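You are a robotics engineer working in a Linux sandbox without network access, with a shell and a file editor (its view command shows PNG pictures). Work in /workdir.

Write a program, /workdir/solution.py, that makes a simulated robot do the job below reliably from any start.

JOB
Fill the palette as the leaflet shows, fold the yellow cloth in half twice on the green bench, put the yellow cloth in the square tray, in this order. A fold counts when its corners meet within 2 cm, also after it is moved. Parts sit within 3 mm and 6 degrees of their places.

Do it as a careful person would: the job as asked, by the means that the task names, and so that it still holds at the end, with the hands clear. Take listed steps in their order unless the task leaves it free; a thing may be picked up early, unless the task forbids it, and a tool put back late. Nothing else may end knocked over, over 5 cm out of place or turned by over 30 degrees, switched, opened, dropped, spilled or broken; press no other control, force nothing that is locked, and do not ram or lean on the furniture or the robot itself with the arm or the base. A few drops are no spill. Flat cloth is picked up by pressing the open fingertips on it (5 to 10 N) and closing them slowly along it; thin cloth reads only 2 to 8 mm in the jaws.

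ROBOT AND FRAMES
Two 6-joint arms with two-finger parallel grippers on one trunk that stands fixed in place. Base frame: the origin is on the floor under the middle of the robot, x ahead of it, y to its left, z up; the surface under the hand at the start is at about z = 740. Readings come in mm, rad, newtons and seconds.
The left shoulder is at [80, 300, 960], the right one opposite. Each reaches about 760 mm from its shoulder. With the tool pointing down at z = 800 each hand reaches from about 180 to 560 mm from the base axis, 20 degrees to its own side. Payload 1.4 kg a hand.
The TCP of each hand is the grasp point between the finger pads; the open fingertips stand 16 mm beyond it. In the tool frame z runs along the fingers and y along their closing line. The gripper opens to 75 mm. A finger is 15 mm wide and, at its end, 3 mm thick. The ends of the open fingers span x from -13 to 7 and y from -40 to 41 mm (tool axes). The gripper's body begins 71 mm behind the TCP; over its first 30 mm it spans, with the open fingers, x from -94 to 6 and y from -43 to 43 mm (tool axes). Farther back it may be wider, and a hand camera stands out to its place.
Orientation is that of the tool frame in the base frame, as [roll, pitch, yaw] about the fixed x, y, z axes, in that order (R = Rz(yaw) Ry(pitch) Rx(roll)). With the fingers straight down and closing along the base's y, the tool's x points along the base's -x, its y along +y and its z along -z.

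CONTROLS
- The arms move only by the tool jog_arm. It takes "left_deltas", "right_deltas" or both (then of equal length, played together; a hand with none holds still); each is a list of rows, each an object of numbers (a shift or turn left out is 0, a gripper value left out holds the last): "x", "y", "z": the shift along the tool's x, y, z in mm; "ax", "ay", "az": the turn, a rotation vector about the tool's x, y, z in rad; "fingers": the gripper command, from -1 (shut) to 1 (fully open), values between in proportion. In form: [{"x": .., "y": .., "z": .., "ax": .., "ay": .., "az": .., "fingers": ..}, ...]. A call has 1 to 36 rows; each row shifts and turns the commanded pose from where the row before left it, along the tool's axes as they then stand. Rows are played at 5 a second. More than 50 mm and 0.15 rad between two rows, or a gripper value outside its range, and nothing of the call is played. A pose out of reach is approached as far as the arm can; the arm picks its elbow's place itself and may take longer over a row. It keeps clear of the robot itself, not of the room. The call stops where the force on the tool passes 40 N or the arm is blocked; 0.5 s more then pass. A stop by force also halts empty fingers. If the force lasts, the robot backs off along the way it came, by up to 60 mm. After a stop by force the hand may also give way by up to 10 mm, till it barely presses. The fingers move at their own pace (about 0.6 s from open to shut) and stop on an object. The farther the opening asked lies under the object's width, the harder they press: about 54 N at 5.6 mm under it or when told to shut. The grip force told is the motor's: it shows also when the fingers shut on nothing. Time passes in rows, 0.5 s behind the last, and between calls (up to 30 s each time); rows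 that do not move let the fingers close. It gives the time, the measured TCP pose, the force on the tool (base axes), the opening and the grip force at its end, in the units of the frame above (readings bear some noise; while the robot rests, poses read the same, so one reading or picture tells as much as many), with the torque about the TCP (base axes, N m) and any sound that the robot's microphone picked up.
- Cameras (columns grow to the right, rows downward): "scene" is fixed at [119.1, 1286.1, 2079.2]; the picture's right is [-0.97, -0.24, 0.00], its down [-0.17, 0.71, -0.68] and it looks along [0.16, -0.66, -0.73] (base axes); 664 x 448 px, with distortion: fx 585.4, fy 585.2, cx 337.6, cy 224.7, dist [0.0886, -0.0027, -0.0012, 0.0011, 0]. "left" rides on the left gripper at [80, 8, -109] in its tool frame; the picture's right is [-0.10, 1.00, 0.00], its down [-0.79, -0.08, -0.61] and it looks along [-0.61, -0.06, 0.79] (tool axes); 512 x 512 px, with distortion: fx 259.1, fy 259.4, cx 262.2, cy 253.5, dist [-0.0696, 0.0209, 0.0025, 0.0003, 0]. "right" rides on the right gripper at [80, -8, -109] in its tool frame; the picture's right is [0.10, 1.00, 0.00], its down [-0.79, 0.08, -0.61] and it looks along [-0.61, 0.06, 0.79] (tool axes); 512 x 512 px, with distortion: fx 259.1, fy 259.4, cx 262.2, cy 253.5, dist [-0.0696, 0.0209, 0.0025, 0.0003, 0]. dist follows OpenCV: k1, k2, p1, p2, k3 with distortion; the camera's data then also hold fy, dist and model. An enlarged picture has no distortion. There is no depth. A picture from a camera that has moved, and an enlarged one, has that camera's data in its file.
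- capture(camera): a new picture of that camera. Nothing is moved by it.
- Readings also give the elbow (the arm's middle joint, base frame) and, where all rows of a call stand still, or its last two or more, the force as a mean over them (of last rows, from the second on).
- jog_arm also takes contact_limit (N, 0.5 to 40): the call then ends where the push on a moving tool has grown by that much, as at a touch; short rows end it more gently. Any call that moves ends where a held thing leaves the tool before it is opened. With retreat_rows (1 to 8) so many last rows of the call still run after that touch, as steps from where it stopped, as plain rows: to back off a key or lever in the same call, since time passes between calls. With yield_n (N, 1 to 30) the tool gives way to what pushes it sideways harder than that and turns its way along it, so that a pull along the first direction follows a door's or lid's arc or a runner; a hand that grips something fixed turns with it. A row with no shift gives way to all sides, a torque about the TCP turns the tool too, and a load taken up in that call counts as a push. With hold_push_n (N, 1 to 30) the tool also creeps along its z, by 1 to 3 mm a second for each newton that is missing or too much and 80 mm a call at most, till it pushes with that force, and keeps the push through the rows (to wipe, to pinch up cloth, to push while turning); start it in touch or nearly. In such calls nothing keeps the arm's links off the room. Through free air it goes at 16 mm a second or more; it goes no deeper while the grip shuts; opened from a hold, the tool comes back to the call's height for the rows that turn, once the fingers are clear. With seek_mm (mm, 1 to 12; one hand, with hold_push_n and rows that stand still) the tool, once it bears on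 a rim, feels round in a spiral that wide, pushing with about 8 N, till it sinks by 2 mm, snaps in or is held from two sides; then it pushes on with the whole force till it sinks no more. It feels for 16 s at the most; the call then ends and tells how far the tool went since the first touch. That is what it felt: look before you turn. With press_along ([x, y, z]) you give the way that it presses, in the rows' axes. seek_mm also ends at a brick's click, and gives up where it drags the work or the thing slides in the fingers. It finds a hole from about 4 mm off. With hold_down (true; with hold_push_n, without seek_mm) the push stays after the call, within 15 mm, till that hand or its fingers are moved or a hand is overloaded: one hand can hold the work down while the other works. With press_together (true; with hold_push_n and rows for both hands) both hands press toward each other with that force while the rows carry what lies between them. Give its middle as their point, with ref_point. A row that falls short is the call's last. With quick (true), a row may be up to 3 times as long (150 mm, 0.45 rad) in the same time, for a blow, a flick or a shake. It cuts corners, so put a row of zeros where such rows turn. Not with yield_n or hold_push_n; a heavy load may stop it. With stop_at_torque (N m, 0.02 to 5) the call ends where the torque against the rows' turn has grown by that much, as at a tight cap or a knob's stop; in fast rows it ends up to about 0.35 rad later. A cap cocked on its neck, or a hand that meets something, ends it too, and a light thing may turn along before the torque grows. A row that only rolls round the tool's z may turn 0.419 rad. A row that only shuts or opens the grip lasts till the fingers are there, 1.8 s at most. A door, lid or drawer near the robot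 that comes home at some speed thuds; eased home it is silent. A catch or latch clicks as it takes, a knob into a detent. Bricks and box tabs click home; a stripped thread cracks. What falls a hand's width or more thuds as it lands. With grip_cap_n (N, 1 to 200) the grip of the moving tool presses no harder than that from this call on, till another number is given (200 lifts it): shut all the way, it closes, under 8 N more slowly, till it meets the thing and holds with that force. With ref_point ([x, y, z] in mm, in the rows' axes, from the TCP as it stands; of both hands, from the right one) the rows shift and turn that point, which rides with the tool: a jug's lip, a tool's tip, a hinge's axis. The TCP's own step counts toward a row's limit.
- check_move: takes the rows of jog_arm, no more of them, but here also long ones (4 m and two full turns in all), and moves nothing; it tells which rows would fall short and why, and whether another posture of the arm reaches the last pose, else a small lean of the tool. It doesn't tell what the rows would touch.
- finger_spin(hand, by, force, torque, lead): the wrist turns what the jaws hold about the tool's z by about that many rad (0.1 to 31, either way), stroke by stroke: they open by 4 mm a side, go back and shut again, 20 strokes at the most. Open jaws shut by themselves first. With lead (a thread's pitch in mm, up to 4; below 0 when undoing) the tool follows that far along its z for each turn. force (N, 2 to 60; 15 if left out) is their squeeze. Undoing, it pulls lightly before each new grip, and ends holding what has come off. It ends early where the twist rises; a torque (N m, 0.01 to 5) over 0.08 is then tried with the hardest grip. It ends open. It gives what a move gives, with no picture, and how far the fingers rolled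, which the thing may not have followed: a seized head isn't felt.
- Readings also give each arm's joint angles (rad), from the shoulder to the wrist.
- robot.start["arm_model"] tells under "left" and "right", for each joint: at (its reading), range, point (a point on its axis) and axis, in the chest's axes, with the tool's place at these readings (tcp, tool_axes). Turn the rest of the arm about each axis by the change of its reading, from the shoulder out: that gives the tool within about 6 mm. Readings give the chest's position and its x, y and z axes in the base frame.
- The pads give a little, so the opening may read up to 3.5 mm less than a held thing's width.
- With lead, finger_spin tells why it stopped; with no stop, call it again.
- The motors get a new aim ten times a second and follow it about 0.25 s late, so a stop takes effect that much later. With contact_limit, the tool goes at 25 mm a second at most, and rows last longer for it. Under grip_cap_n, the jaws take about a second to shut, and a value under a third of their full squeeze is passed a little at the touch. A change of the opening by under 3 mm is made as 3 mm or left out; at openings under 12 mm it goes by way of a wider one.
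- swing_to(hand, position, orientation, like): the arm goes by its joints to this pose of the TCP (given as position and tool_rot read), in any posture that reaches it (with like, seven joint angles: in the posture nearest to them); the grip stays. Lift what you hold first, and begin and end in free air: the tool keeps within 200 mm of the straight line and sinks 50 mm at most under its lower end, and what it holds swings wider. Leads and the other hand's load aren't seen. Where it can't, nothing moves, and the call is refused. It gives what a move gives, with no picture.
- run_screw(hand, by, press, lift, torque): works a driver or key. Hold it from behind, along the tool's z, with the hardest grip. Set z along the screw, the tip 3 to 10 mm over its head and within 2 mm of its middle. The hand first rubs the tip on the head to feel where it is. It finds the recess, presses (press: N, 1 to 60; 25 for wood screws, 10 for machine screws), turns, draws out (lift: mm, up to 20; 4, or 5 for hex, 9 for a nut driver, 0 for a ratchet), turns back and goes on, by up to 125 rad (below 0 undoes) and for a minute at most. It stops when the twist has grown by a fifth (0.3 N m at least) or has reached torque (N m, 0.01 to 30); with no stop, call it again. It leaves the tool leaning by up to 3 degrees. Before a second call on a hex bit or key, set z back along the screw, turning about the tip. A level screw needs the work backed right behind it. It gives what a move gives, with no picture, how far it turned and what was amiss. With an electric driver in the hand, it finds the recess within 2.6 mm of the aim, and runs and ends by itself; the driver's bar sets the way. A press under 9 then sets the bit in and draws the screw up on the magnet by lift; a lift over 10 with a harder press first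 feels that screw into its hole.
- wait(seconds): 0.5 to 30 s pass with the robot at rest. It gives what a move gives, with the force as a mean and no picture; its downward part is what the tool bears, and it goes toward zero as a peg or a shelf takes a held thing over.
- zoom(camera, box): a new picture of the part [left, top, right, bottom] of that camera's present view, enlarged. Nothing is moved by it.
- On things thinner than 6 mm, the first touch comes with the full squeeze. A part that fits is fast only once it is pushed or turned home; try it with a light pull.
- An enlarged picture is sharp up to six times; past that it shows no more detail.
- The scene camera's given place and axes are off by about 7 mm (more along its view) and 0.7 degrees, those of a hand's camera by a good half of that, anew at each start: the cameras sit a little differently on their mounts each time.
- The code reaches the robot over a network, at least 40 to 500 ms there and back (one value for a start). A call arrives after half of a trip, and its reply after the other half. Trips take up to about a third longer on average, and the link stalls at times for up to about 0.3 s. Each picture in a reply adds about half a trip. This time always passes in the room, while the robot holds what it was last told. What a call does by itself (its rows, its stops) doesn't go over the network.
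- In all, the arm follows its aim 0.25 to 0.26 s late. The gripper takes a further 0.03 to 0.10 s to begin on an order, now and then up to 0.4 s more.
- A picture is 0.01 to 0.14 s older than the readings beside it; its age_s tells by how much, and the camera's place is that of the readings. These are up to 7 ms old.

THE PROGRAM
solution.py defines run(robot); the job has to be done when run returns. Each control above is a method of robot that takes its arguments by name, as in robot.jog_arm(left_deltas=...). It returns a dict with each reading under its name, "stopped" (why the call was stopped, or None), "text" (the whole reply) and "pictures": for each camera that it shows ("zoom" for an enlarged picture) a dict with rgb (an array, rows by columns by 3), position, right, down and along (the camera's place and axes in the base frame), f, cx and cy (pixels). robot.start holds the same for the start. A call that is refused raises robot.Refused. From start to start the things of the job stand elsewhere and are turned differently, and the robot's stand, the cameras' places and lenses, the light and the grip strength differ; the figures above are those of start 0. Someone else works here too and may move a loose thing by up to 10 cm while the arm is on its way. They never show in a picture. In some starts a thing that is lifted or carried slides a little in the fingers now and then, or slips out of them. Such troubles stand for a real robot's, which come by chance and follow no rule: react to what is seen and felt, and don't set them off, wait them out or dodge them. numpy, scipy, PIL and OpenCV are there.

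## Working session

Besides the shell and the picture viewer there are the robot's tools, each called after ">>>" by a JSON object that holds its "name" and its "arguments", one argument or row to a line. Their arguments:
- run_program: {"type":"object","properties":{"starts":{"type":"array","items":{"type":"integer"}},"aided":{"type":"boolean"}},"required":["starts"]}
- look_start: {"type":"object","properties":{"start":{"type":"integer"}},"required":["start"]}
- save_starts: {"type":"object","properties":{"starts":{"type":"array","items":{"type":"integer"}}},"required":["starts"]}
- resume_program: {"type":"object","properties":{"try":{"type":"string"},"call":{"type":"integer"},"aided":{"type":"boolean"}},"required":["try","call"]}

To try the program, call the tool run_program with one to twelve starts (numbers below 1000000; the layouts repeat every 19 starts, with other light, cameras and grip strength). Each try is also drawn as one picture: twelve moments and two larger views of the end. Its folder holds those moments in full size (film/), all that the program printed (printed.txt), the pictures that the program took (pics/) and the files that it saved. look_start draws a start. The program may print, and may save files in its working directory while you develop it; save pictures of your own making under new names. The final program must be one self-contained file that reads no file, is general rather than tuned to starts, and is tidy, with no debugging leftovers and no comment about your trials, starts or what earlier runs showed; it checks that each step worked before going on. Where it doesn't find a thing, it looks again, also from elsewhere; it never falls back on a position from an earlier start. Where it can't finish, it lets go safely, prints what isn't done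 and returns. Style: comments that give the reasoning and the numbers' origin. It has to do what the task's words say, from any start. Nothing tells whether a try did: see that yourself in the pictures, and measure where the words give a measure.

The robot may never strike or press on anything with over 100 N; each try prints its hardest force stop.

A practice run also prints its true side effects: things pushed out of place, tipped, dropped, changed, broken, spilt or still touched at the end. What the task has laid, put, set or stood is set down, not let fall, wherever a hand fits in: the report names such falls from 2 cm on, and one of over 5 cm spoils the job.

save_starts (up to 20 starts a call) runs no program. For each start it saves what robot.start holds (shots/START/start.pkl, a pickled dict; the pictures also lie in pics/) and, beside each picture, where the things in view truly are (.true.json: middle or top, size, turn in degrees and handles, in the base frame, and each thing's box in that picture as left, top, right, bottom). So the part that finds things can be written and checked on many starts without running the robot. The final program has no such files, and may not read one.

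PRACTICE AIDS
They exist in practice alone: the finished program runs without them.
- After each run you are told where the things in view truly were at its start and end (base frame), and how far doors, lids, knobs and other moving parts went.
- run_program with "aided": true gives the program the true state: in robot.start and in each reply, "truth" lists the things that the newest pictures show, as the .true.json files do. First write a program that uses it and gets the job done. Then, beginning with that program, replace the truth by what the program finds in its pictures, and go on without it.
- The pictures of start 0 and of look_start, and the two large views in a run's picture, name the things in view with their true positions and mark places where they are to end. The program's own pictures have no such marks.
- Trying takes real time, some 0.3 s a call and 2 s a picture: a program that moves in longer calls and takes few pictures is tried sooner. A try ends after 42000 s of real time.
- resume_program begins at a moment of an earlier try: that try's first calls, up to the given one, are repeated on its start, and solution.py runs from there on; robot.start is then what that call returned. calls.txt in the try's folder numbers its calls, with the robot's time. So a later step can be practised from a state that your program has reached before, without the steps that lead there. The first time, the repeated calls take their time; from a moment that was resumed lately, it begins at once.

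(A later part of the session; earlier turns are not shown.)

>>> {"name": "run_program", "arguments": {
  "starts": [0,2,3,9,13,16,17,14,19,21],
  "aided": true
}}

```text
start 0: the program ran to its end; ended at 135 s after 115 calls; force stops 0; side effects: quay tray was pushed out of place; picture: runs/022_start0/film.png
truly, at the start (base frame, mm): china palette middle [254.0, 324.0, 748.0], turned -87.0 degrees; yellow paint pan middle [501.0, 333.0, 749.0], turned 176.0 degrees; orange paint pan middle [309.0, 170.0, 749.0], turned 100.0 degrees; red paint pan middle [450.0, 298.0, 758.0], turned 0.0 degrees; purple paint pan middle [443.0, 368.0, 758.0], turned 105.0 degrees; blue paint pan middle [463.0, 200.0, 755.0], turned -171.0 degrees; green paint pan middle [395.0, 299.0, 758.0], turned 86.0 degrees; brown paint pan middle [467.0, 443.0, 758.0], turned 19.0 degrees; black paint pan middle [366.0, 158.0, 749.0], turned -22.0 degrees; yellow cloth middle [393.0, 13.0, 759.0], its own corners [[321.0, 6.0, 741.0], [405.0, -57.0, 741.0], [456.0, -59.0, 741.0], [457.0, 156.0, 741.0]], 27% lying open; green bench top [550.0, 250.0, 740.0], turned -90.0 degrees; square tray top [305.0, -291.0, 745.0], turned -82.0 degrees; pan board middle [415.0, 330.0, 744.0], turned -90.0 degrees; square tray middle [305.0, -291.0, 755.0], turned -82.0 degrees
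truly, at the end (base frame, mm): china palette middle [254.0, 324.0, 748.0], turned -87.0 degrees; yellow paint pan middle [501.0, 333.0, 749.0], turned 176.0 degrees; orange paint pan middle [309.0, 170.0, 749.0], turned 100.0 degrees; red paint pan middle [450.0, 298.0, 758.0], turned 0.0 degrees; purple paint pan middle [443.0, 368.0, 758.0], turned 105.0 degrees; blue paint pan middle [463.0, 200.0, 755.0], turned -171.0 degrees; green paint pan middle [395.0, 299.0, 758.0], turned 86.0 degrees; brown paint pan middle [467.0, 443.0, 758.0], turned 19.0 degrees; black paint pan middle [366.0, 158.0, 749.0], turned -22.0 degrees; yellow cloth middle [425.0, -104.0, 745.0], its own corners [[276.0, 55.0, 741.0], [276.0, -252.0, 741.0], [569.0, -194.0, 741.0], [578.0, 9.0, 741.0]], 86% lying open; green bench top [550.0, 250.0, 740.0], turned -90.0 degrees; square tray top [306.0, -423.0, 745.0], turned -82.0 degrees; square tray middle [306.0, -423.0, 755.0], turned -82.0 degrees; pan board middle [415.0, 330.0, 744.0], turned -90.0 degrees; palette leaflet middle [728.0, 270.0, 873.0], turned -108.0 degrees
rounds 4 False
real 871 134.6

start 2: the program ran to its end; ended at 367 s after 229 calls; force stops 1, the hardest at 48 N; side effects: quay tray was pushed out of place; quay cloth is still touched; picture: runs/022_start2/film.png
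truly, at the start (base frame, mm): china palette middle [308.0, 375.0, 748.0], turned -95.0 degrees; yellow paint pan middle [577.0, 383.0, 749.0], turned 132.0 degrees; orange paint pan middle [397.0, 215.0, 749.0], turned -163.0 degrees; red paint pan middle [500.0, 348.0, 758.0], turned 0.0 degrees; purple paint pan middle [479.0, 419.0, 758.0], turned -91.0 degrees; blue paint pan middle [472.0, 226.0, 749.0], turned -121.0 degrees; green paint pan middle [441.0, 356.0, 758.0], turned 65.0 degrees; brown paint pan middle [548.0, 498.0, 754.0], turned 169.0 degrees; black paint pan middle [314.0, 205.0, 749.0], turned 27.0 degrees; yellow cloth middle [431.0, 45.0, 760.0], its own corners [[369.0, 46.0, 741.0], [443.0, -25.0, 741.0], [477.0, -25.0, 741.0], [461.0, 190.0, 741.0]], 28% lying open; green bench top [600.0, 300.0, 740.0], turned -90.0 degrees; square tray top [325.0, -214.0, 745.0], turned -85.0 degrees; square tray middle [325.0, -214.0, 755.0], turned -85.0 degrees; pan board middle [465.0, 380.0, 744.0], turned -90.0 degrees
truly, at the end (base frame, mm): china palette middle [308.0, 375.0, 748.0], turned -95.0 degrees; yellow paint pan middle [577.0, 383.0, 749.0], turned 132.0 degrees; orange paint pan middle [397.0, 215.0, 749.0], turned -163.0 degrees; red paint pan middle [500.0, 348.0, 758.0], turned 0.0 degrees; purple paint pan middle [479.0, 419.0, 758.0], turned -91.0 degrees; blue paint pan middle [472.0, 226.0, 749.0], turned -121.0 degrees; green paint pan middle [441.0, 356.0, 758.0], turned 65.0 degrees; brown paint pan middle [548.0, 498.0, 754.0], turned 169.0 degrees; black paint pan middle [314.0, 205.0, 749.0], turned 27.0 degrees; yellow cloth middle [314.0, 2.0, 939.0], its own corners [[296.0, 170.0, 806.0], [302.0, -125.0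, 795.0], [307.0, -115.0, 1050.0], [304.0, 104.0, 1068.0]], 11% lying open; green bench top [600.0, 300.0, 740.0], turned -90.0 degrees; square tray top [325.0, -297.0, 745.0], turned -86.0 degrees; square tray middle [325.0, -297.0, 755.0], turned -86.0 degrees; pan board middle [465.0, 380.0, 744.0], turned -90.0 degrees
EXC KeyboardInterrupt('watchdog time') [('main', 2065), ('hang', 1831), ('carry', 1819), ('move_both', 281), ('play', 271), ('send', 235), ('g', 1964)]
real 2707 366.7

start 3: the program ran to its end; ended at 320 s after 219 calls; force stops 0; side effects: quay tray was pushed out of place; picture: runs/022_start3/film.png
truly, at the start (base frame, mm): china palette middle [309.0, 355.0, 748.0], turned -91.0 degrees; yellow paint pan middle [500.0, 411.0, 758.0], turned -90.0 degrees; orange paint pan middle [378.0, 204.0, 749.0], turned 113.0 degrees; red paint pan middle [500.0, 348.0, 758.0], turned 0.0 degrees; purple paint pan middle [437.0, 459.0, 758.0], turned -100.0 degrees; blue paint pan middle [539.0, 290.0, 757.0], turned 59.0 degrees; green paint pan middle [430.0, 411.0, 758.0], turned 0.0 degrees; brown paint pan middle [524.0, 524.0, 753.0], turned -38.0 degrees; black paint pan middle [412.0, 355.0, 758.0], turned -69.0 degrees; yellow cloth middle [451.0, 120.0, 758.0], its own corners [[390.0, 145.0, 741.0], [445.0, 54.0, 741.0], [492.0, 32.0, 741.0], [565.0, 212.0, 741.0]], 25% lying open; green bench top [600.0, 300.0, 740.0], turned -90.0 degrees; square tray top [329.0, -214.0, 745.0], turned -93.0 degrees; pan board middle [465.0, 380.0, 744.0], turned -90.0 degrees; square tray middle [329.0, -214.0, 755.0], turned -93.0 degrees
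truly, at the end (base frame, mm): china palette middle [309.0, 355.0, 748.0], turned -91.0 degrees; yellow paint pan middle [500.0, 411.0, 758.0], turned -90.0 degrees; orange paint pan middle [378.0, 204.0, 749.0], turned 113.0 degrees; red paint pan middle [500.0, 348.0, 758.0], turned 0.0 degrees; purple paint pan middle [437.0, 459.0, 758.0], turned -100.0 degrees; blue paint pan middle [539.0, 290.0, 757.0], turned 59.0 degrees; green paint pan middle [430.0, 411.0, 758.0], turned 0.0 degrees; brown paint pan middle [524.0, 524.0, 753.0], turned -38.0 degrees; black paint pan middle [412.0, 355.0, 758.0], turned -69.0 degrees; yellow cloth middle [534.0, 23.0, 753.0], its own corners [[534.0, 131.0, 765.0], [434.0, 38.0, 741.0], [544.0, -140.0, 742.0], [452.0, 44.0, 741.0]], 29% lying open; green bench top [600.0, 300.0, 740.0], turned -90.0 degrees; palette leaflet middle [746.0, 364.0, 873.0], turned -96.0 degrees; pan board middle [465.0, 380.0, 744.0], turned -90.0 degrees; square tray middle [328.0, -294.0, 755.0], turned -93.0 degrees
EXC Disturbed('a pose is out of reach') [('main', 2062), ('see', 2032), ('see_cloth', 1623), ('draw_back', 844), ('move_both', 281), ('play', 248)]
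real 2533 319.6

start 9: the program ran to its end; ended at 313 s after 197 calls; force stops 0; side effects: quay tray was pushed out of place; picture: runs/022_start9/film.png
truly, at the start (base frame, mm): china palette middle [354.0, 339.0, 748.0], turned -90.0 degrees; yellow paint pan middle [645.0, 393.0, 749.0], turned -19.0 degrees; orange paint pan middle [433.0, 200.0, 749.0], turned -57.0 degrees; red paint pan middle [541.0, 381.0, 758.0], turned -19.0 degrees; purple paint pan middle [480.0, 474.0, 758.0], turned -90.0 degrees; blue paint pan middle [550.0, 285.0, 758.0], turned -90.0 degrees; green paint pan middle [502.0, 204.0, 749.0], turned -137.0 degrees; brown paint pan middle [569.0, 480.0, 758.0], turned -53.0 degrees; black paint pan middle [480.0, 348.0, 758.0], turned -90.0 degrees; yellow cloth middle [432.0, 95.0, 759.0], its own corners [[364.0, 108.0, 741.0], [425.0, 18.0, 741.0], [474.0, 13.0, 741.0], [548.0, 186.0, 743.0]], 24% lying open; green bench top [650.0, 300.0, 740.0], turned -90.0 degrees; square tray top [395.0, -236.0, 745.0], turned -99.0 degrees; pan board middle [515.0, 380.0, 744.0], turned -90.0 degrees; square tray middle [395.0, -236.0, 755.0], turned -99.0 degrees
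truly, at the end (base frame, mm): china palette middle [354.0, 339.0, 748.0], turned -90.0 degrees; yellow paint pan middle [645.0, 393.0, 749.0], turned -19.0 degrees; orange paint pan middle [433.0, 200.0, 749.0], turned -57.0 degrees; red paint pan middle [541.0, 381.0, 758.0], turned -19.0 degrees; purple paint pan middle [480.0, 474.0, 758.0], turned -90.0 degrees; blue paint pan middle [550.0, 285.0, 758.0], turned -90.0 degrees; green paint pan middle [502.0, 204.0, 749.0], turned -137.0 degrees; brown paint pan middle [569.0, 480.0, 758.0], turned -53.0 degrees; black paint pan middle [480.0, 348.0, 758.0], turned -90.0 degrees; yellow cloth middle [430.0, -3.0, 741.0], its own corners [[278.0, 164.0, 743.0], [282.0, -141.0, 757.0], [578.0, -154.0, 744.0], [584.0, 131.0, 748.0]], 98% lying open; green bench top [650.0, 300.0, 740.0], turned -90.0 degrees; square tray top [396.0, -304.0, 745.0], turned -98.0 degrees; square tray middle [396.0, -304.0, 755.0], turned -98.0 degrees; pan board middle [515.0, 380.0, 744.0], turned -90.0 degrees; palette leaflet middle [849.0, 354.0, 873.0], turned -90.0 degrees
rounds 4 False
real 2037 313.0

start 13: the program ran to its end; ended at 289 s after 230 calls; force stops 0; side effects: quay tray was pushed out of place; picture: runs/022_start13/film.png
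truly, at the start (base frame, mm): china palette middle [255.0, 420.0, 748.0], turned -90.0 degrees; yellow paint pan middle [546.0, 397.0, 749.0], turned -39.0 degrees; orange paint pan middle [370.0, 258.0, 749.0], turned -64.0 degrees; red paint pan middle [481.0, 353.0, 758.0], turned 84.0 degrees; purple paint pan middle [380.0, 524.0, 758.0], turned -90.0 degrees; blue paint pan middle [437.0, 274.0, 749.0], turned 174.0 degrees; green paint pan middle [389.0, 447.0, 758.0], turned 32.0 degrees; brown paint pan middle [450.0, 524.0, 758.0], turned -90.0 degrees; black paint pan middle [306.0, 261.0, 749.0], turned 117.0 degrees; yellow cloth middle [414.0, 134.0, 762.0], its own corners [[350.0, 165.0, 741.0], [386.0, 59.0, 741.0], [440.0, 40.0, 741.0], [502.0, 245.0, 741.0]], 27% lying open; green bench top [550.0, 350.0, 740.0], turned -90.0 degrees; square tray top [283.0, -150.0, 745.0], turned -87.0 degrees; square tray middle [283.0, -150.0, 755.0], turned -87.0 degrees; pan board middle [415.0, 430.0, 744.0], turned -90.0 degrees
truly, at the end (base frame, mm): china palette middle [255.0, 420.0, 748.0], turned -90.0 degrees; yellow paint pan middle [546.0, 397.0, 749.0], turned -39.0 degrees; orange paint pan middle [370.0, 258.0, 749.0], turned -64.0 degrees; red paint pan middle [481.0, 353.0, 758.0], turned 84.0 degrees; purple paint pan middle [380.0, 524.0, 758.0], turned -90.0 degrees; blue paint pan middle [437.0, 274.0, 749.0], turned 174.0 degrees; green paint pan middle [389.0, 447.0, 758.0], turned 32.0 degrees; brown paint pan middle [450.0, 524.0, 758.0], turned -90.0 degrees; black paint pan middle [306.0, 261.0, 749.0], turned 117.0 degrees; yellow cloth middle [281.0, 8.0, 743.0], its own corners [[183.0, 136.0, 741.0], [260.0, -152.0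, 756.0], [244.0, -145.0, 766.0], [207.0, 136.0, 743.0]], 49% lying open; green bench top [550.0, 350.0, 740.0], turned -90.0 degrees; square tray top [284.0, -284.0, 745.0], turned -87.0 degrees; square tray middle [284.0, -284.0, 755.0], turned -87.0 degrees; pan board middle [415.0, 430.0, 744.0], turned -90.0 degrees
rounds 2 True
fold1 [19. 21.]
EXC Disturbed("the jaws don't catch the cloth") [('main', 2081), ('fold_over', 1901), ('take', 1744), ('catch', 1738)]
real 2047 289.1

start 16: the program ran to its end; ended at 176 s after 116 calls; force stops 0; side effects: quay tray was pushed out of place; picture: runs/022_start16/film.png
truly, at the start (base frame, mm): china palette middle [355.0, 309.0, 748.0], turned -91.0 degrees; yellow paint pan middle [643.0, 360.0, 749.0], turned 142.0 degrees; orange paint pan middle [454.0, 265.0, 758.0], turned -107.0 degrees; red paint pan middle [525.0, 361.0, 758.0], turned -42.0 degrees; purple paint pan middle [473.0, 458.0, 758.0], turned -123.0 degrees; blue paint pan middle [543.0, 240.0, 758.0], turned -95.0 degrees; green paint pan middle [520.0, 179.0, 749.0], turned 113.0 degrees; brown paint pan middle [563.0, 464.0, 755.0], turned 175.0 degrees; black paint pan middle [448.0, 165.0, 749.0], turned 49.0 degrees; yellow cloth middle [425.0, -11.0, 760.0], its own corners [[358.0, 8.0, 741.0], [421.0, -82.0, 741.0], [465.0, -92.0, 741.0], [516.0, 102.0, 744.0]], 23% lying open; green bench top [650.0, 250.0, 740.0], turned -90.0 degrees; square tray top [412.0, -235.0, 745.0], turned -93.0 degrees; pan board middle [516.0, 337.0, 744.0], turned -95.0 degrees; square tray middle [412.0, -235.0, 755.0], turned -93.0 degrees
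truly, at the end (base frame, mm): china palette middle [355.0, 309.0, 748.0], turned -91.0 degrees; yellow paint pan middle [643.0, 360.0, 749.0], turned 142.0 degrees; orange paint pan middle [454.0, 265.0, 758.0], turned -107.0 degrees; red paint pan middle [525.0, 361.0, 758.0], turned -42.0 degrees; purple paint pan middle [473.0, 458.0, 758.0], turned -123.0 degrees; blue paint pan middle [543.0, 240.0, 758.0], turned -95.0 degrees; green paint pan middle [520.0, 179.0, 749.0], turned 113.0 degrees; brown paint pan middle [563.0, 464.0, 755.0], turned 175.0 degrees; black paint pan middle [448.0, 165.0, 749.0], turned 49.0 degrees; yellow cloth middle [507.0, -21.0, 747.0], its own corners [[530.0, 67.0, 743.0], [498.0, -146.0, 742.0], [391.0, -180.0, 741.0], [398.0, 136.0, 744.0]], 59% lying open; green bench top [650.0, 250.0, 740.0], turned -90.0 degrees; square tray top [415.0, -334.0, 745.0], turned -93.0 degrees; square tray middle [415.0, -334.0, 755.0], turned -93.0 degrees; pan board middle [516.0, 337.0, 744.0], turned -95.0 degrees
rounds 4 False
real 1036 175.4

start 17: the program ran to its end; ended at 310 s after 204 calls; force stops 0; side effects: quay cloth is still touched; picture: runs/022_start17/film.png
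truly, at the start (base frame, mm): china palette middle [309.0, 359.0, 748.0], turned -91.0 degrees; yellow paint pan middle [580.0, 375.0, 749.0], turned -27.0 degrees; orange paint pan middle [412.0, 269.0, 758.0], turned -54.0 degrees; red paint pan middle [497.0, 315.0, 758.0], turned 63.0 degrees; purple paint pan middle [452.0, 475.0, 758.0], turned -3.0 degrees; blue paint pan middle [514.0, 245.0, 754.0], turned -35.0 degrees; green paint pan middle [430.0, 411.0, 758.0], turned 0.0 degrees; brown paint pan middle [518.0, 493.0, 758.0], turned 167.0 degrees; black paint pan middle [412.0, 319.0, 758.0], turned -81.0 degrees; yellow cloth middle [447.0, 95.0, 759.0], its own corners [[380.0, 107.0, 741.0], [446.0, 21.0, 741.0], [498.0, 16.0, 741.0], [501.0, 206.0, 755.0]], 24% lying open; green bench top [600.0, 300.0, 740.0], turned -90.0 degrees; square tray top [351.0, -249.0, 745.0], turned -79.0 degrees; pan board middle [465.0, 380.0, 744.0], turned -90.0 degrees; square tray middle [351.0, -249.0, 755.0], turned -79.0 degrees; palette leaflet middle [754.0, 392.0, 873.0], turned -83.0 degrees
truly, at the end (base frame, mm): china palette middle [309.0, 359.0, 748.0], turned -91.0 degrees; yellow paint pan middle [580.0, 375.0, 749.0], turned -27.0 degrees; orange paint pan middle [412.0, 269.0, 758.0], turned -54.0 degrees; red paint pan middle [497.0, 315.0, 758.0], turned 63.0 degrees; purple paint pan middle [452.0, 475.0, 758.0], turned -3.0 degrees; blue paint pan middle [514.0, 245.0, 754.0], turned -35.0 degrees; green paint pan middle [430.0, 411.0, 758.0], turned 0.0 degrees; brown paint pan middle [518.0, 493.0, 758.0], turned 167.0 degrees; black paint pan middle [412.0, 319.0, 758.0], turned -81.0 degrees; yellow cloth middle [462.0, 37.0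, 750.0], its own corners [[435.0, 123.0, 745.0], [518.0, -120.0, 748.0], [306.0, -15.0, 741.0], [425.0, 104.0, 741.0]], 48% lying open; green bench top [600.0, 300.0, 740.0], turned -90.0 degrees; square tray top [355.0, -291.0, 745.0], turned -80.0 degrees; square tray middle [355.0, -291.0, 755.0], turned -80.0 degrees; pan board middle [465.0, 380.0, 744.0], turned -90.0 degrees
EXC KeyboardInterrupt('watchdog time') [('main', 2065), ('take', 1744), ('catch', 1730), ('pinch', 888), ('settle', 296), ('move_both', 281), ('play', 271), ('send', 235), ('g', 1964)]
real 2709 310.2

start 14: the program ran to its end; ended at 194 s after 139 calls; force stops 0; side effects: quay tray was pushed out of place; quay cloth is still touched; picture: runs/022_start14/film.png
truly, at the start (base frame, mm): china palette middle [305.0, 358.0, 748.0], turned -90.0 degrees; yellow paint pan middle [477.0, 335.0, 758.0], turned -20.0 degrees; orange paint pan middle [409.0, 321.0, 758.0], turned -132.0 degrees; red paint pan middle [595.0, 449.0, 749.0], turned -150.0 degrees; purple paint pan middle [403.0, 521.0, 758.0], turned -8.0 degrees; blue paint pan middle [503.0, 401.0, 758.0], turned 39.0 degrees; green paint pan middle [436.0, 452.0, 758.0], turned -143.0 degrees; brown paint pan middle [500.0, 524.0, 758.0], turned -90.0 degrees; black paint pan middle [434.0, 251.0, 749.0], turned -42.0 degrees; yellow cloth middle [472.0, 133.0, 760.0], its own corners [[409.0, 143.0, 741.0], [489.0, 73.0, 741.0], [540.0, 74.0, 741.0], [497.0, 280.0, 742.0]], 28% lying open; green bench top [600.0, 350.0, 740.0], turned -90.0 degrees; square tray top [352.0, -205.0, 745.0], turned -82.0 degrees; pan board middle [465.0, 430.0, 744.0], turned -90.0 degrees; square tray middle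 [352.0, -205.0, 755.0], turned -82.0 degrees
truly, at the end (base frame, mm): china palette middle [305.0, 358.0, 748.0], turned -90.0 degrees; yellow paint pan middle [477.0, 335.0, 758.0], turned -20.0 degrees; orange paint pan middle [409.0, 321.0, 758.0], turned -132.0 degrees; red paint pan middle [595.0, 449.0, 749.0], turned -150.0 degrees; purple paint pan middle [403.0, 521.0, 758.0], turned -8.0 degrees; blue paint pan middle [503.0, 401.0, 758.0], turned 39.0 degrees; green paint pan middle [436.0, 452.0, 758.0], turned -143.0 degrees; brown paint pan middle [500.0, 524.0, 758.0], turned -90.0 degrees; black paint pan middle [433.0, 255.0, 749.0], turned -44.0 degrees; yellow cloth middle [361.0, 66.0, 747.0], its own corners [[242.0, -23.0, 755.0], [229.0, -43.0, 741.0], [391.0, 229.0, 742.0], [360.0, 179.0, 767.0]], 39% lying open; green bench top [600.0, 350.0, 740.0], turned -90.0 degrees; square tray top [352.0, -289.0, 745.0], turned -82.0 degrees; square tray middle [352.0, -289.0, 755.0], turned -82.0 degrees; pan board middle [465.0, 430.0, 744.0], turned -90.0 degrees
rounds 1 True
EXC Disturbed('a pose is out of reach') [('main', 2076), ('nudge', 1884), ('move', 286), ('move_both', 281), ('play', 248)]
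real 1416 193.9

start 19: the program ran to its end; ended at 180 s after 114 calls; force stops 0; side effects: quay tray was pushed out of place; picture: runs/022_start19/film.png
truly, at the start (base frame, mm): china palette middle [254.0, 324.0, 748.0], turned -87.0 degrees; yellow paint pan middle [501.0, 333.0, 749.0], turned 176.0 degrees; orange paint pan middle [309.0, 170.0, 749.0], turned 100.0 degrees; red paint pan middle [450.0, 298.0, 758.0], turned 0.0 degrees; purple paint pan middle [443.0, 368.0, 758.0], turned 105.0 degrees; blue paint pan middle [463.0, 200.0, 755.0], turned -171.0 degrees; green paint pan middle [395.0, 299.0, 758.0], turned 86.0 degrees; brown paint pan middle [467.0, 443.0, 758.0], turned 19.0 degrees; black paint pan middle [366.0, 158.0, 749.0], turned -22.0 degrees; yellow cloth middle [393.0, 13.0, 759.0], its own corners [[321.0, 6.0, 741.0], [405.0, -57.0, 741.0], [456.0, -59.0, 741.0], [457.0, 156.0, 741.0]], 27% lying open; green bench top [550.0, 250.0, 740.0], turned -90.0 degrees; square tray top [305.0, -291.0, 745.0], turned -82.0 degrees; pan board middle [415.0, 330.0, 744.0], turned -90.0 degrees; square tray middle [305.0, -291.0, 755.0], turned -82.0 degrees
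truly, at the end (base frame, mm): china palette middle [254.0, 324.0, 748.0], turned -87.0 degrees; yellow paint pan middle [501.0, 333.0, 749.0], turned 176.0 degrees; orange paint pan middle [309.0, 170.0, 749.0], turned 100.0 degrees; red paint pan middle [450.0, 298.0, 758.0], turned 0.0 degrees; purple paint pan middle [443.0, 368.0, 758.0], turned 105.0 degrees; blue paint pan middle [463.0, 200.0, 755.0], turned -171.0 degrees; green paint pan middle [395.0, 299.0, 758.0], turned 86.0 degrees; brown paint pan middle [467.0, 443.0, 758.0], turned 19.0 degrees; black paint pan middle [366.0, 158.0, 749.0], turned -22.0 degrees; yellow cloth middle [431.0, -104.0, 744.0], its own corners [[279.0, 51.0, 741.0], [285.0, -258.0, 741.0], [574.0, -242.0, 754.0], [564.0, 18.0, 741.0]], 90% lying open; green bench top [550.0, 250.0, 740.0], turned -90.0 degrees; square tray top [305.0, -417.0, 745.0], turned -83.0 degrees; square tray middle [305.0, -417.0, 755.0], turned -83.0 degrees; pan board middle [415.0, 330.0, 744.0], turned -90.0 degrees; palette leaflet middle [728.0, 270.0, 873.0], turned -108.0 degrees
rounds 4 False
real 1058 179.4

start 21: the program ran to its end; ended at 196 s after 146 calls; force stops 0; side effects: quay tray was pushed out of place; picture: runs/022_start21/film.png
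truly, at the start (base frame, mm): china palette middle [308.0, 375.0, 748.0], turned -95.0 degrees; yellow paint pan middle [577.0, 383.0, 749.0], turned 132.0 degrees; orange paint pan middle [397.0, 215.0, 749.0], turned -163.0 degrees; red paint pan middle [500.0, 348.0, 758.0], turned 0.0 degrees; purple paint pan middle [479.0, 419.0, 758.0], turned -91.0 degrees; blue paint pan middle [472.0, 226.0, 749.0], turned -121.0 degrees; green paint pan middle [441.0, 356.0, 758.0], turned 65.0 degrees; brown paint pan middle [548.0, 498.0, 754.0], turned 169.0 degrees; black paint pan middle [314.0, 205.0, 749.0], turned 27.0 degrees; yellow cloth middle [431.0, 45.0, 760.0], its own corners [[369.0, 46.0, 741.0], [443.0, -25.0, 741.0], [477.0, -25.0, 741.0], [461.0, 190.0, 741.0]], 28% lying open; green bench top [600.0, 300.0, 740.0], turned -90.0 degrees; square tray top [325.0, -214.0, 745.0], turned -85.0 degrees; pan board middle [465.0, 380.0, 744.0], turned -90.0 degrees; square tray middle [325.0, -214.0, 755.0], turned -85.0 degrees
truly, at the end (base frame, mm): china palette middle [308.0, 375.0, 748.0], turned -95.0 degrees; yellow paint pan middle [577.0, 383.0, 749.0], turned 132.0 degrees; orange paint pan middle [397.0, 215.0, 749.0], turned -163.0 degrees; red paint pan middle [500.0, 348.0, 758.0], turned 0.0 degrees; purple paint pan middle [479.0, 419.0, 758.0], turned -91.0 degrees; blue paint pan middle [472.0, 226.0, 749.0], turned -121.0 degrees; green paint pan middle [441.0, 356.0, 758.0], turned 65.0 degrees; brown paint pan middle [548.0, 498.0, 754.0], turned 169.0 degrees; black paint pan middle [314.0, 206.0, 749.0], turned 27.0 degrees; yellow cloth middle [322.0, 32.0, 743.0], its own corners [[258.0, -132.0, 741.0], [245.0, -111.0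, 741.0], [248.0, 188.0, 749.0], [244.0, 181.0, 741.0]], 50% lying open; green bench top [600.0, 300.0, 740.0], turned -90.0 degrees; square tray top [326.0, -301.0, 745.0], turned -86.0 degrees; square tray middle [326.0, -301.0, 755.0], turned -86.0 degrees; pan board middle [465.0, 380.0, 744.0], turned -90.0 degrees; painted wood block middle [470.0, -300.0, 563.0], turned -90.0 degrees
rounds 1 True
EXC Disturbed('the hand fell short') [('main', 2076), ('nudge', 1871), ('move', 286), ('move_both', 283)]
real 1364 195.8
```

```bash
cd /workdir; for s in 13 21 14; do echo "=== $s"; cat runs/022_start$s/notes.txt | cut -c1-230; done
```

```text
=== 13
room [422.5  30.  740. ] 68 137 tray [ 283. -156.  745.]
room [422.5  11.1 740. ] 68 11 tray [ 286. -282.  745.]
SEEN [[350, 165, 741], [386, 59, 741], [440, 40, 741], [502, 245, 741]] d [ 57 112 154 172 214 219] 0.27 802.0
  area 0.27 True [245.9 165.3 245.9 165.3] call 47 log 16 t 41.3
     [371.7 196.8] h 5 doubt 1.2 true 39
     [506.6 247.3] h -8 doubt 0.2 true 5
     [352.9  35.7] h 14 doubt 1.6 true 41
     [447.7 219.1] h 5 doubt 2.2 true 60
     [362.9  23.5] h -0 doubt 3.1 true 42
     [547.2 170.4] h 19 doubt 3.7 true 87
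     [352.9 169.4] h 0 doubt 5.4 true 5
     [430.4  52.8] h 8 doubt 7.4 true 16
     [442.6  40.5] h -10 doubt 6.6 true 3
PAIR False [array([352.9, 169.4]), array([352.9,  35.7])] [-93, 121]
  sight right [352.9  35.7 740. ] None true [33.1 23.3  1. ]
  pinch r 8.0 44.0 9.0 w 4.6 4.4 [[14, 1, 10]]
  sight left [352.9 169.4 740. ] None true [-2.9 -4.4  1. ]
  pinch l 8.0 32.0 9.0 w 7.3 4.2 [[0, -29, 29]]
   stretch 72.0 69.3
   stretch 84.0 81.8
   stretch 96.0 93.1
   stretch 108.0 106.1
   stretch 120.0 112.9
   stretch 132.0 118.1
  hang [[276, 134, 998], [297, -112, 1053], [314, -56, 861], [272, 188, 892]] d [119 201 237 250 253 341] 0.14 1079.0
  half 118.05599822439895 expected 119.97800000000001
SEEN [[506, 143, 768], [590, -100, 741], [388, -57, 743], [453, 244, 752]] d [115 207 234 259 308 370] 0.53 786.0
  area 0.61 True [319.9 230.8 319.9 230.8] call 84 log 22 t 113.5
     [389.  -60.5] h -2 doubt 0.1 true 4
     [602.  -98.9] h 19 doubt 1.4 true 12
     [452.3 253.2] h -6 doubt 1.2 true 9
     [596.3 152.7] h 0 doubt 4.0 true 91
PAIR True [array([452.3, 253.2]), array([389. , -60.5])] [-135, 127]
TROUBLE a pose is out of reach
SEEN [[506, 143, 768], [590, -100, 741], [388, -57, 743], [453, 244, 752]] d [115 207 234 259 308 370] 0.53 786.0
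  area 0.60 True [319.1 229.7 319.1 229.7] call 96 log 26 t 122.7
     [388.8 -60.7] h -2 doubt 0.1 true 4
     [602.  -99.2] h 18 doubt 1.5 true 12
     [453.2 254.7] h -8 doubt 1.3 true 11
     [595.7 152.5] h 0 doubt 4.3 true 90
PAIR True [array([453.2, 254.7]), array([388.8, -60.7])] [-136, 127]
  sight right [388.8 -60.7 740. ] [-3.4  4.6  0. ] true [-0.8  3.7  3. ]
  pinch r 8.0 44.0 5.0 w 1.8 1.8 [[8, -11, 17]]
  sight left [453.2 254.7 740. ] [ -9.4 -24.5   0. ] true [ -8.2 -23.7   5. ]
  pinch l -6.0 42.0 9.0 w 2.0 2.0 [[3, 0, 20]]
   stretch 122.0 121.1
   stretch 134.0 131.2
   stretch 146.0 138.2
   stretch 158.0 141.9
  hang [[307, 121, 765], [306, -180, 792], [288, -131, 1048], [310, 145, 1048]] d [261 277 284 302 379 414] 0.09 1071.0
  half 141.8501865972741 expected 121.392
  back [[249, 125, 741], [271, -166, 746], [332, -142, 777], [337, 145, 780]] d [ 73  98 282 287 292 320] 0.5 800.0
  target left [-24.8 -41.4   0. ] true [-21.  -38.6   1. ] log 29
  target right [ -2.5 -22.4   0. ] true [  1.  -24.6   6. ] log 30
  over [[245, 125, 741], [270, -167, 744], [301, -143, 753], [269, 102, 751]] d [ 35  40 247 269 274 293] 0.48 771.0
   tips [array([269.6, 100. , 758.3]), array([ 300.7, -125.6,  758.9])] [52, 36]
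  released [[245, 125, 741], [271, -167, 743], [287, -151, 758], [257, 108, 743]] d [ 21  27 261 275 280 293] 0.48 771.0
   log 33
  call 146 jog_arm None [('left hand out of reach, approached as far as the arm can', "row 2 (row 2: the arm would meet the robot's body; short by 2.0 mm and 0.0 rad)")]
  call 147 jog_arm None [('left hand out of reach, approached as far as the arm can', "row 1 (row 1: the arm would meet the robot's body; short by 3.0 mm and 0.0 rad)")]
NUDGE left 5.0 err [-12.  17.] hand [-0.7  1.5] top [-4.  5.  0.] bottom [-2.  6.  0.] log 35
  call 155 jog_arm None [('left hand out of reach, approached as far as the arm can', "row 7 (row 7: the arm would meet the robot's body; short by 1.0 mm and 0.0 rad)")]
  call 156 jog_arm None [('left hand out of reach, approached as far as the arm can', "row 1 (row 1: the arm would meet the robot's body; short by 3.0 mm and 0.0 rad)")]
  call 157 jog_arm None [('left hand out of reach, approached as far as the arm can', "row 1 (row 1: the arm would meet the robot's body; short by 3.0 mm and 0.0 rad)")]
NUDGE left 2.0 err [-10.  18.] hand [-0.6  2.6] top [-2.  4.  0.] bottom [-1.  4.  0.] log 36
NUDGE right 2.0 err [-19. -18.] hand [-17.7 -17.6] top [-45. -13.  16.] bottom [-13.  -5.  21.] log 37
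NUDGE right 2.0 err [ 13. -10.] hand [13.9 -8.5] top [10.  5.  1.] bottom [13.  1.  5.] log 38
SEEN [[236, 116, 741], [270, -173, 770], [254, -159, 773], [244, 99, 743]] d [ 19  21 260 275 277 292] 0.47 773.0
  area 0.49 True [299.5 160.3 299.5 160.3] call 188 log 43 t 230.8
     [390.7 126.9] h -5 doubt 0.1 true 149
     [234.6 114.1] h -8 doubt 0.6 true 2
     [ 252.5 -173.9] h -0 doubt 2.7 true 15
     [394.6  16. ] h 0 doubt 5.1 true 172
     [ 406.  -171.1] h 18 doubt 8.5 true 136
     [ 282.1 -177.5] h 0 doubt 13.1 true 13
FOLD1 [[236, 116, 741], [270, -173, 770], [254, -159, 773], [244, 99, 743]] d [ 19  21 260 275 277 292] 0.47 773.0
  sight left [234.6 114.1 740. ] [0.9 1.5 0. ] true [1.4 1.9 1. ]
  pinch l 8.0 40.0 5.0 w 2.6 2.4 [[7, -2, 15], [4, -43, 28]]
  sight left [235.5 115.6 740. ] [-16.3   9.    0. ] true [-11.5  -2.6   3. ]
  pinch l 8.0 40.0 5.0 w 3.1 2.9 [[5, -2, 16], [4, -43, 29]]
  sight left [219.3 124.6 740. ] [-15.9   6.1   0. ] true [-11.3  -0.6   3. ]
  call 217 jog_arm None [('left hand out of reach, approached as far as the arm can', "row 6 (row 6: the arm would meet the robot's body; short by 0.0 mm and 0.0 rad)")]
  pinch l 8.0 40.0 9.0 w 40.0 2.4 [[5, -23, 25], [8, -47, 28]]
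  sight left [219.3 124.6 740. ] [-24.1  10.5   0. ] true [-8.3  2.4  3. ]
  pinch l 8.0 40.0 5.0 w 2.6 2.6 [[5, -20, 29], [15, -60, 31]]
=== 21
room [422.5  14.5 740. ] 14 80 tray [ 328. -216.  745.]
room [422.5   0.  740. ] 14 -7 tray [ 331. -303.  745.]
SEEN [[369, 46, 741], [443, -25, 741], [477, -25, 741], [461, 190, 741]] d [ 34 103 129 171 216 216] 0.28 801.0
  area 0.29 True [251.7 148.3 251.7 148.3] call 47 log 16 t 43.3
     [462.4 192.5] h -3 doubt 0.4 true 3
     [363.1  83.7] h 11 doubt 0.9 true 38
     [441.1 -53.3] h 45 doubt 4.0 true 28
     [478.6 -25.8] h 0 doubt 2.6 true 2
     [396.2 -42.6] h -0 doubt 2.5 true 50
     [541.2 163.8] h 0 doubt 2.8 true 84
     [464.8 -22.5] h 0 doubt 3.7 true 13
PAIR False [array([462.4, 192.5]), array([363.1,  83.7])] [-117, 59]
  sight left [462.4 192.5 740. ] [-2.  -3.5  0. ] true [-1.4 -2.5  1. ]
  pinch l -6.0 42.0 5.0 w 2.1 2.1 [[13, 1, 16]]
  sight right [363.1  83.7 740. ] None true [  5.9 -37.7   1. ]
  pinch r 8.0 32.0 5.0 w 1.6 1.6 [[22, 2, 7]]
   stretch 72.0 69.1
   stretch 84.0 80.6
   stretch 96.0 92.7
   stretch 108.0 104.5
   stretch 120.0 108.1
  hang [[271, -81, 1051], [270, -117, 746], [318, 150, 762], [310, 113, 1046]] d [198 272 287 307 373 380] 0.08 1063.0
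  half 108.09859958567554 expected 125.634
SEEN [[514, -72, 754], [251, -150, 741], [280, 161, 742], [582, 115, 755]] d [199 275 306 312 330 424] 0.93 772.0
  area 0.99 True [315. 320. 315. 320.] call 84 log 22 t 107.5
     [280.6 159.8] h 0 doubt 0.7 true 1
     [ 556.3 -115.8] h 23 doubt 1.6 true 61
     [ 254.8 -150.8] h 0 doubt 1.0 true 4
     [582.  112.5] h 15 doubt 1.7 true 2
PAIR True [array([280.6, 159.8]), array([ 254.8, -150.8])] [-143, 128]
  sight left [280.6 159.8 740. ] [-3.  -2.8  0. ] true [-0.6  1.2  2. ]
  pinch l 8.0 44.0 5.0 w 1.6 1.6 [[14, -14, 27]]
  sight right [ 254.8 -150.8  740. ] [-13.7  23.5   0. ] true [-13.8  25.8   1. ]
  pinch r -6.0 42.0 9.0 w 1.6 1.6 [[-28, -10, 20]]
   stretch 122.0 121.0
   stretch 134.0 132.5
   stretch 146.0 140.9
   stretch 158.0 145.4
  hang [[309, -152, 783], [300, -119, 1073], [299, 139, 1035], [318, 147, 780]] d [256 261 292 299 385 396] 0.09 1093.0
  half 145.42739543447425 expected 121.392
  back [[268, -153, 744], [306, -129, 787], [332, 156, 772], [257, 153, 741]] d [ 62  81 287 290 306 317] 0.52 802.0
  target left [-15.   -2.3   0. ] true [-13.    0.5   1. ] log 25
  target right [-3.9 -1.5  0. ] true [-2.  -0.5  4. ] log 26
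  over [[267, -153, 744], [260, -116, 757], [287, 138, 748], [257, 153, 741]] d [ 34  40 256 269 292 306] 0.48 773.0
   tips [array([291.5, 116.5, 757.7]), array([ 288.1, -130.8,  757.4])] [52, 36]
  released [[268, -155, 741], [256, -134, 741], [269, 134, 743], [257, 153, 741]] d [ 23  24 268 287 289 308] 0.5 759.0
   log 29
NUDGE left 2.0 err [-12.  19.] hand [-12.8  21. ] top [-23.  29.   6.] bottom [-14.  21.   0.] log 31
NUDGE left 5.0 err [-3. 11.] hand [2.2 7.5] top [ 2. 25.  0.] bottom [1. 7. 0.] log 32
  call 146 jog_arm None [('right hand out of reach, approached as far as the arm can', "row 4 (row 4: the arm would meet the robot's body; short by 5.0 mm and 0.017 rad)")]
=== 14
room [422.5  30.  740. ] 60 93 tray [ 352. -210.  745.]
room [422.5   9.4 740. ] 60 9 tray [ 352. -294.  745.]
SEEN [[409, 143, 741], [489, 73, 741], [540, 74, 741], [497, 280, 742]] d [ 51 106 148 163 207 210] 0.28 794.0
  area 0.29 True [253.  153.3 253.  153.3] call 44 log 16 t 44.3
     [500.9 283.7] h -8 doubt 0.3 true 5
     [406.2 160.8] h 7 doubt 1.9 true 18
     [488.6  18.6] h 9 doubt 2.0 true 54
     [560.2 245. ] h 31 doubt 4.6 true 72
     [587.7 168.9] h 0 doubt 2.4 true 106
     [516.  114.7] h -0 doubt 5.1 true 47
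     [543.   74.5] h -5 doubt 6.5 true 3
     [419.3  66.4] h -0 doubt 30.6 true 70
PAIR False [array([587.7, 168.9]), array([488.6,  18.6])] [-92, 34]
  sight right [488.6  18.6 740. ] None true [ 0.4 54.4  1. ]
  pinch r 8.0 44.0 5.0 w 2.7 2.7 [[-31, 4, 33]]
  sight left [587.7 168.9 740. ] None true [-48.7 -94.9   1. ]
  pinch l 8.0 32.0 9.0 w 2.3 2.3 [[-78, 6, 74]]
   stretch 73.76986591610296 70.6
   stretch 85.76986591610296 81.9
   stretch 97.76986591610296 93.9
   stretch 109.76986591610296 105.5
   stretch 121.76986591610296 113.6
  hang [[290, -59, 782], [333, -78, 1049], [359, 100, 981], [259, 101, 902]] d [127 192 202 243 264 271] 0.19 1074.0
  half 113.63576995842932 expected 119.97800000000001
SEEN [[281, -61, 743], [548, -85, 741], [536, 96, 760], [425, 216, 742]] d [164 182 268 300 312 325] 0.73 775.0
  area 0.81 True [310.1 301.  310.1 301. ] call 81 log 22 t 109.4
     [281.8 -64.8] h 1 doubt 0.3 true 4
     [424.7 216.8] h -5 doubt 0.2 true 1
     [ 587.5 -108.7] h 14 doubt 3.0 true 46
     [565.4 -99.9] h -0 doubt 5.7 true 23
PAIR True [array([424.7, 216.8]), array([281.8, -64.8])] [17, 108]
  sight left [424.7 216.8 740. ] [3.  1.1 0. ] true [ 0.3 -0.8  2. ]
  pinch l -6.0 42.0 5.0 w 2.3 2.3 [[3, 0, 18]]
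  sight right [281.8 -64.8 740. ] [-5.9 15.8  0. ] true [-3.8 13.8  3. ]
  pinch r -6.0 42.0 5.0 w 1.9 1.9 [[-5, 2, 4]]
   stretch 122.0 121.4
   stretch 134.0 128.8
   stretch 146.0 132.8
  hang [[305, -124, 1071], [289, -117, 765], [319, 177, 810], [309, 139, 1052]] d [245 264 299 306 385 399] 0.15 1073.0
  half 132.80621655586182 expected 127.048
  back [[332, -113, 804], [238, -120, 741], [327, 172, 748], [339, 131, 783]] d [ 55 113 245 274 290 305] 0.43 804.0
  target left [51.8  7.3  0. ] true [57.  10.1  8. ] log 25
  target right [-33.3  18.5   0. ] true [-32.   23.1   1. ] log 26
  over [[267, -99, 773], [238, -120, 741], [331, 174, 741], [336, 137, 754]] d [ 40  48 247 275 282 308] 0.37 781.0
   tips [array([338.2, 137.4, 757.3]), array([ 267.9, -104. ,  758.9])] [36, 36]
  released [[242, -110, 757], [230, -131, 741], [327, 163, 742], [312, 120, 767]] d [ 29  52 241 265 286 310] 0.38 779.0
   log 29
NUDGE left 2.0 err [15. 43.] hand [17.6 42.4] top [ 6. 34.  0.] bottom [23. 40.  0.] log 31
  call 137 jog_arm None [('left hand out of reach, approached as far as the arm can', 'row 17 (row 17: joint 6 at its end (1 is at the shoulder); short by 0.0 mm and 0.0 rad)')]
  call 138 jog_arm None [('left hand out of reach, approached as far as the arm can', 'row 1 (row 1: joint 6 at its end (1 is at the shoulder); short by 1.0 mm and 0.0 rad)')]
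  call 139 jog_arm None [('left hand out of reach, approached as far as the arm can', 'row 1 (row 1: joint 6 at its end (1 is at the shoulder); short by 1.0 mm and 0.0 rad)')]
```

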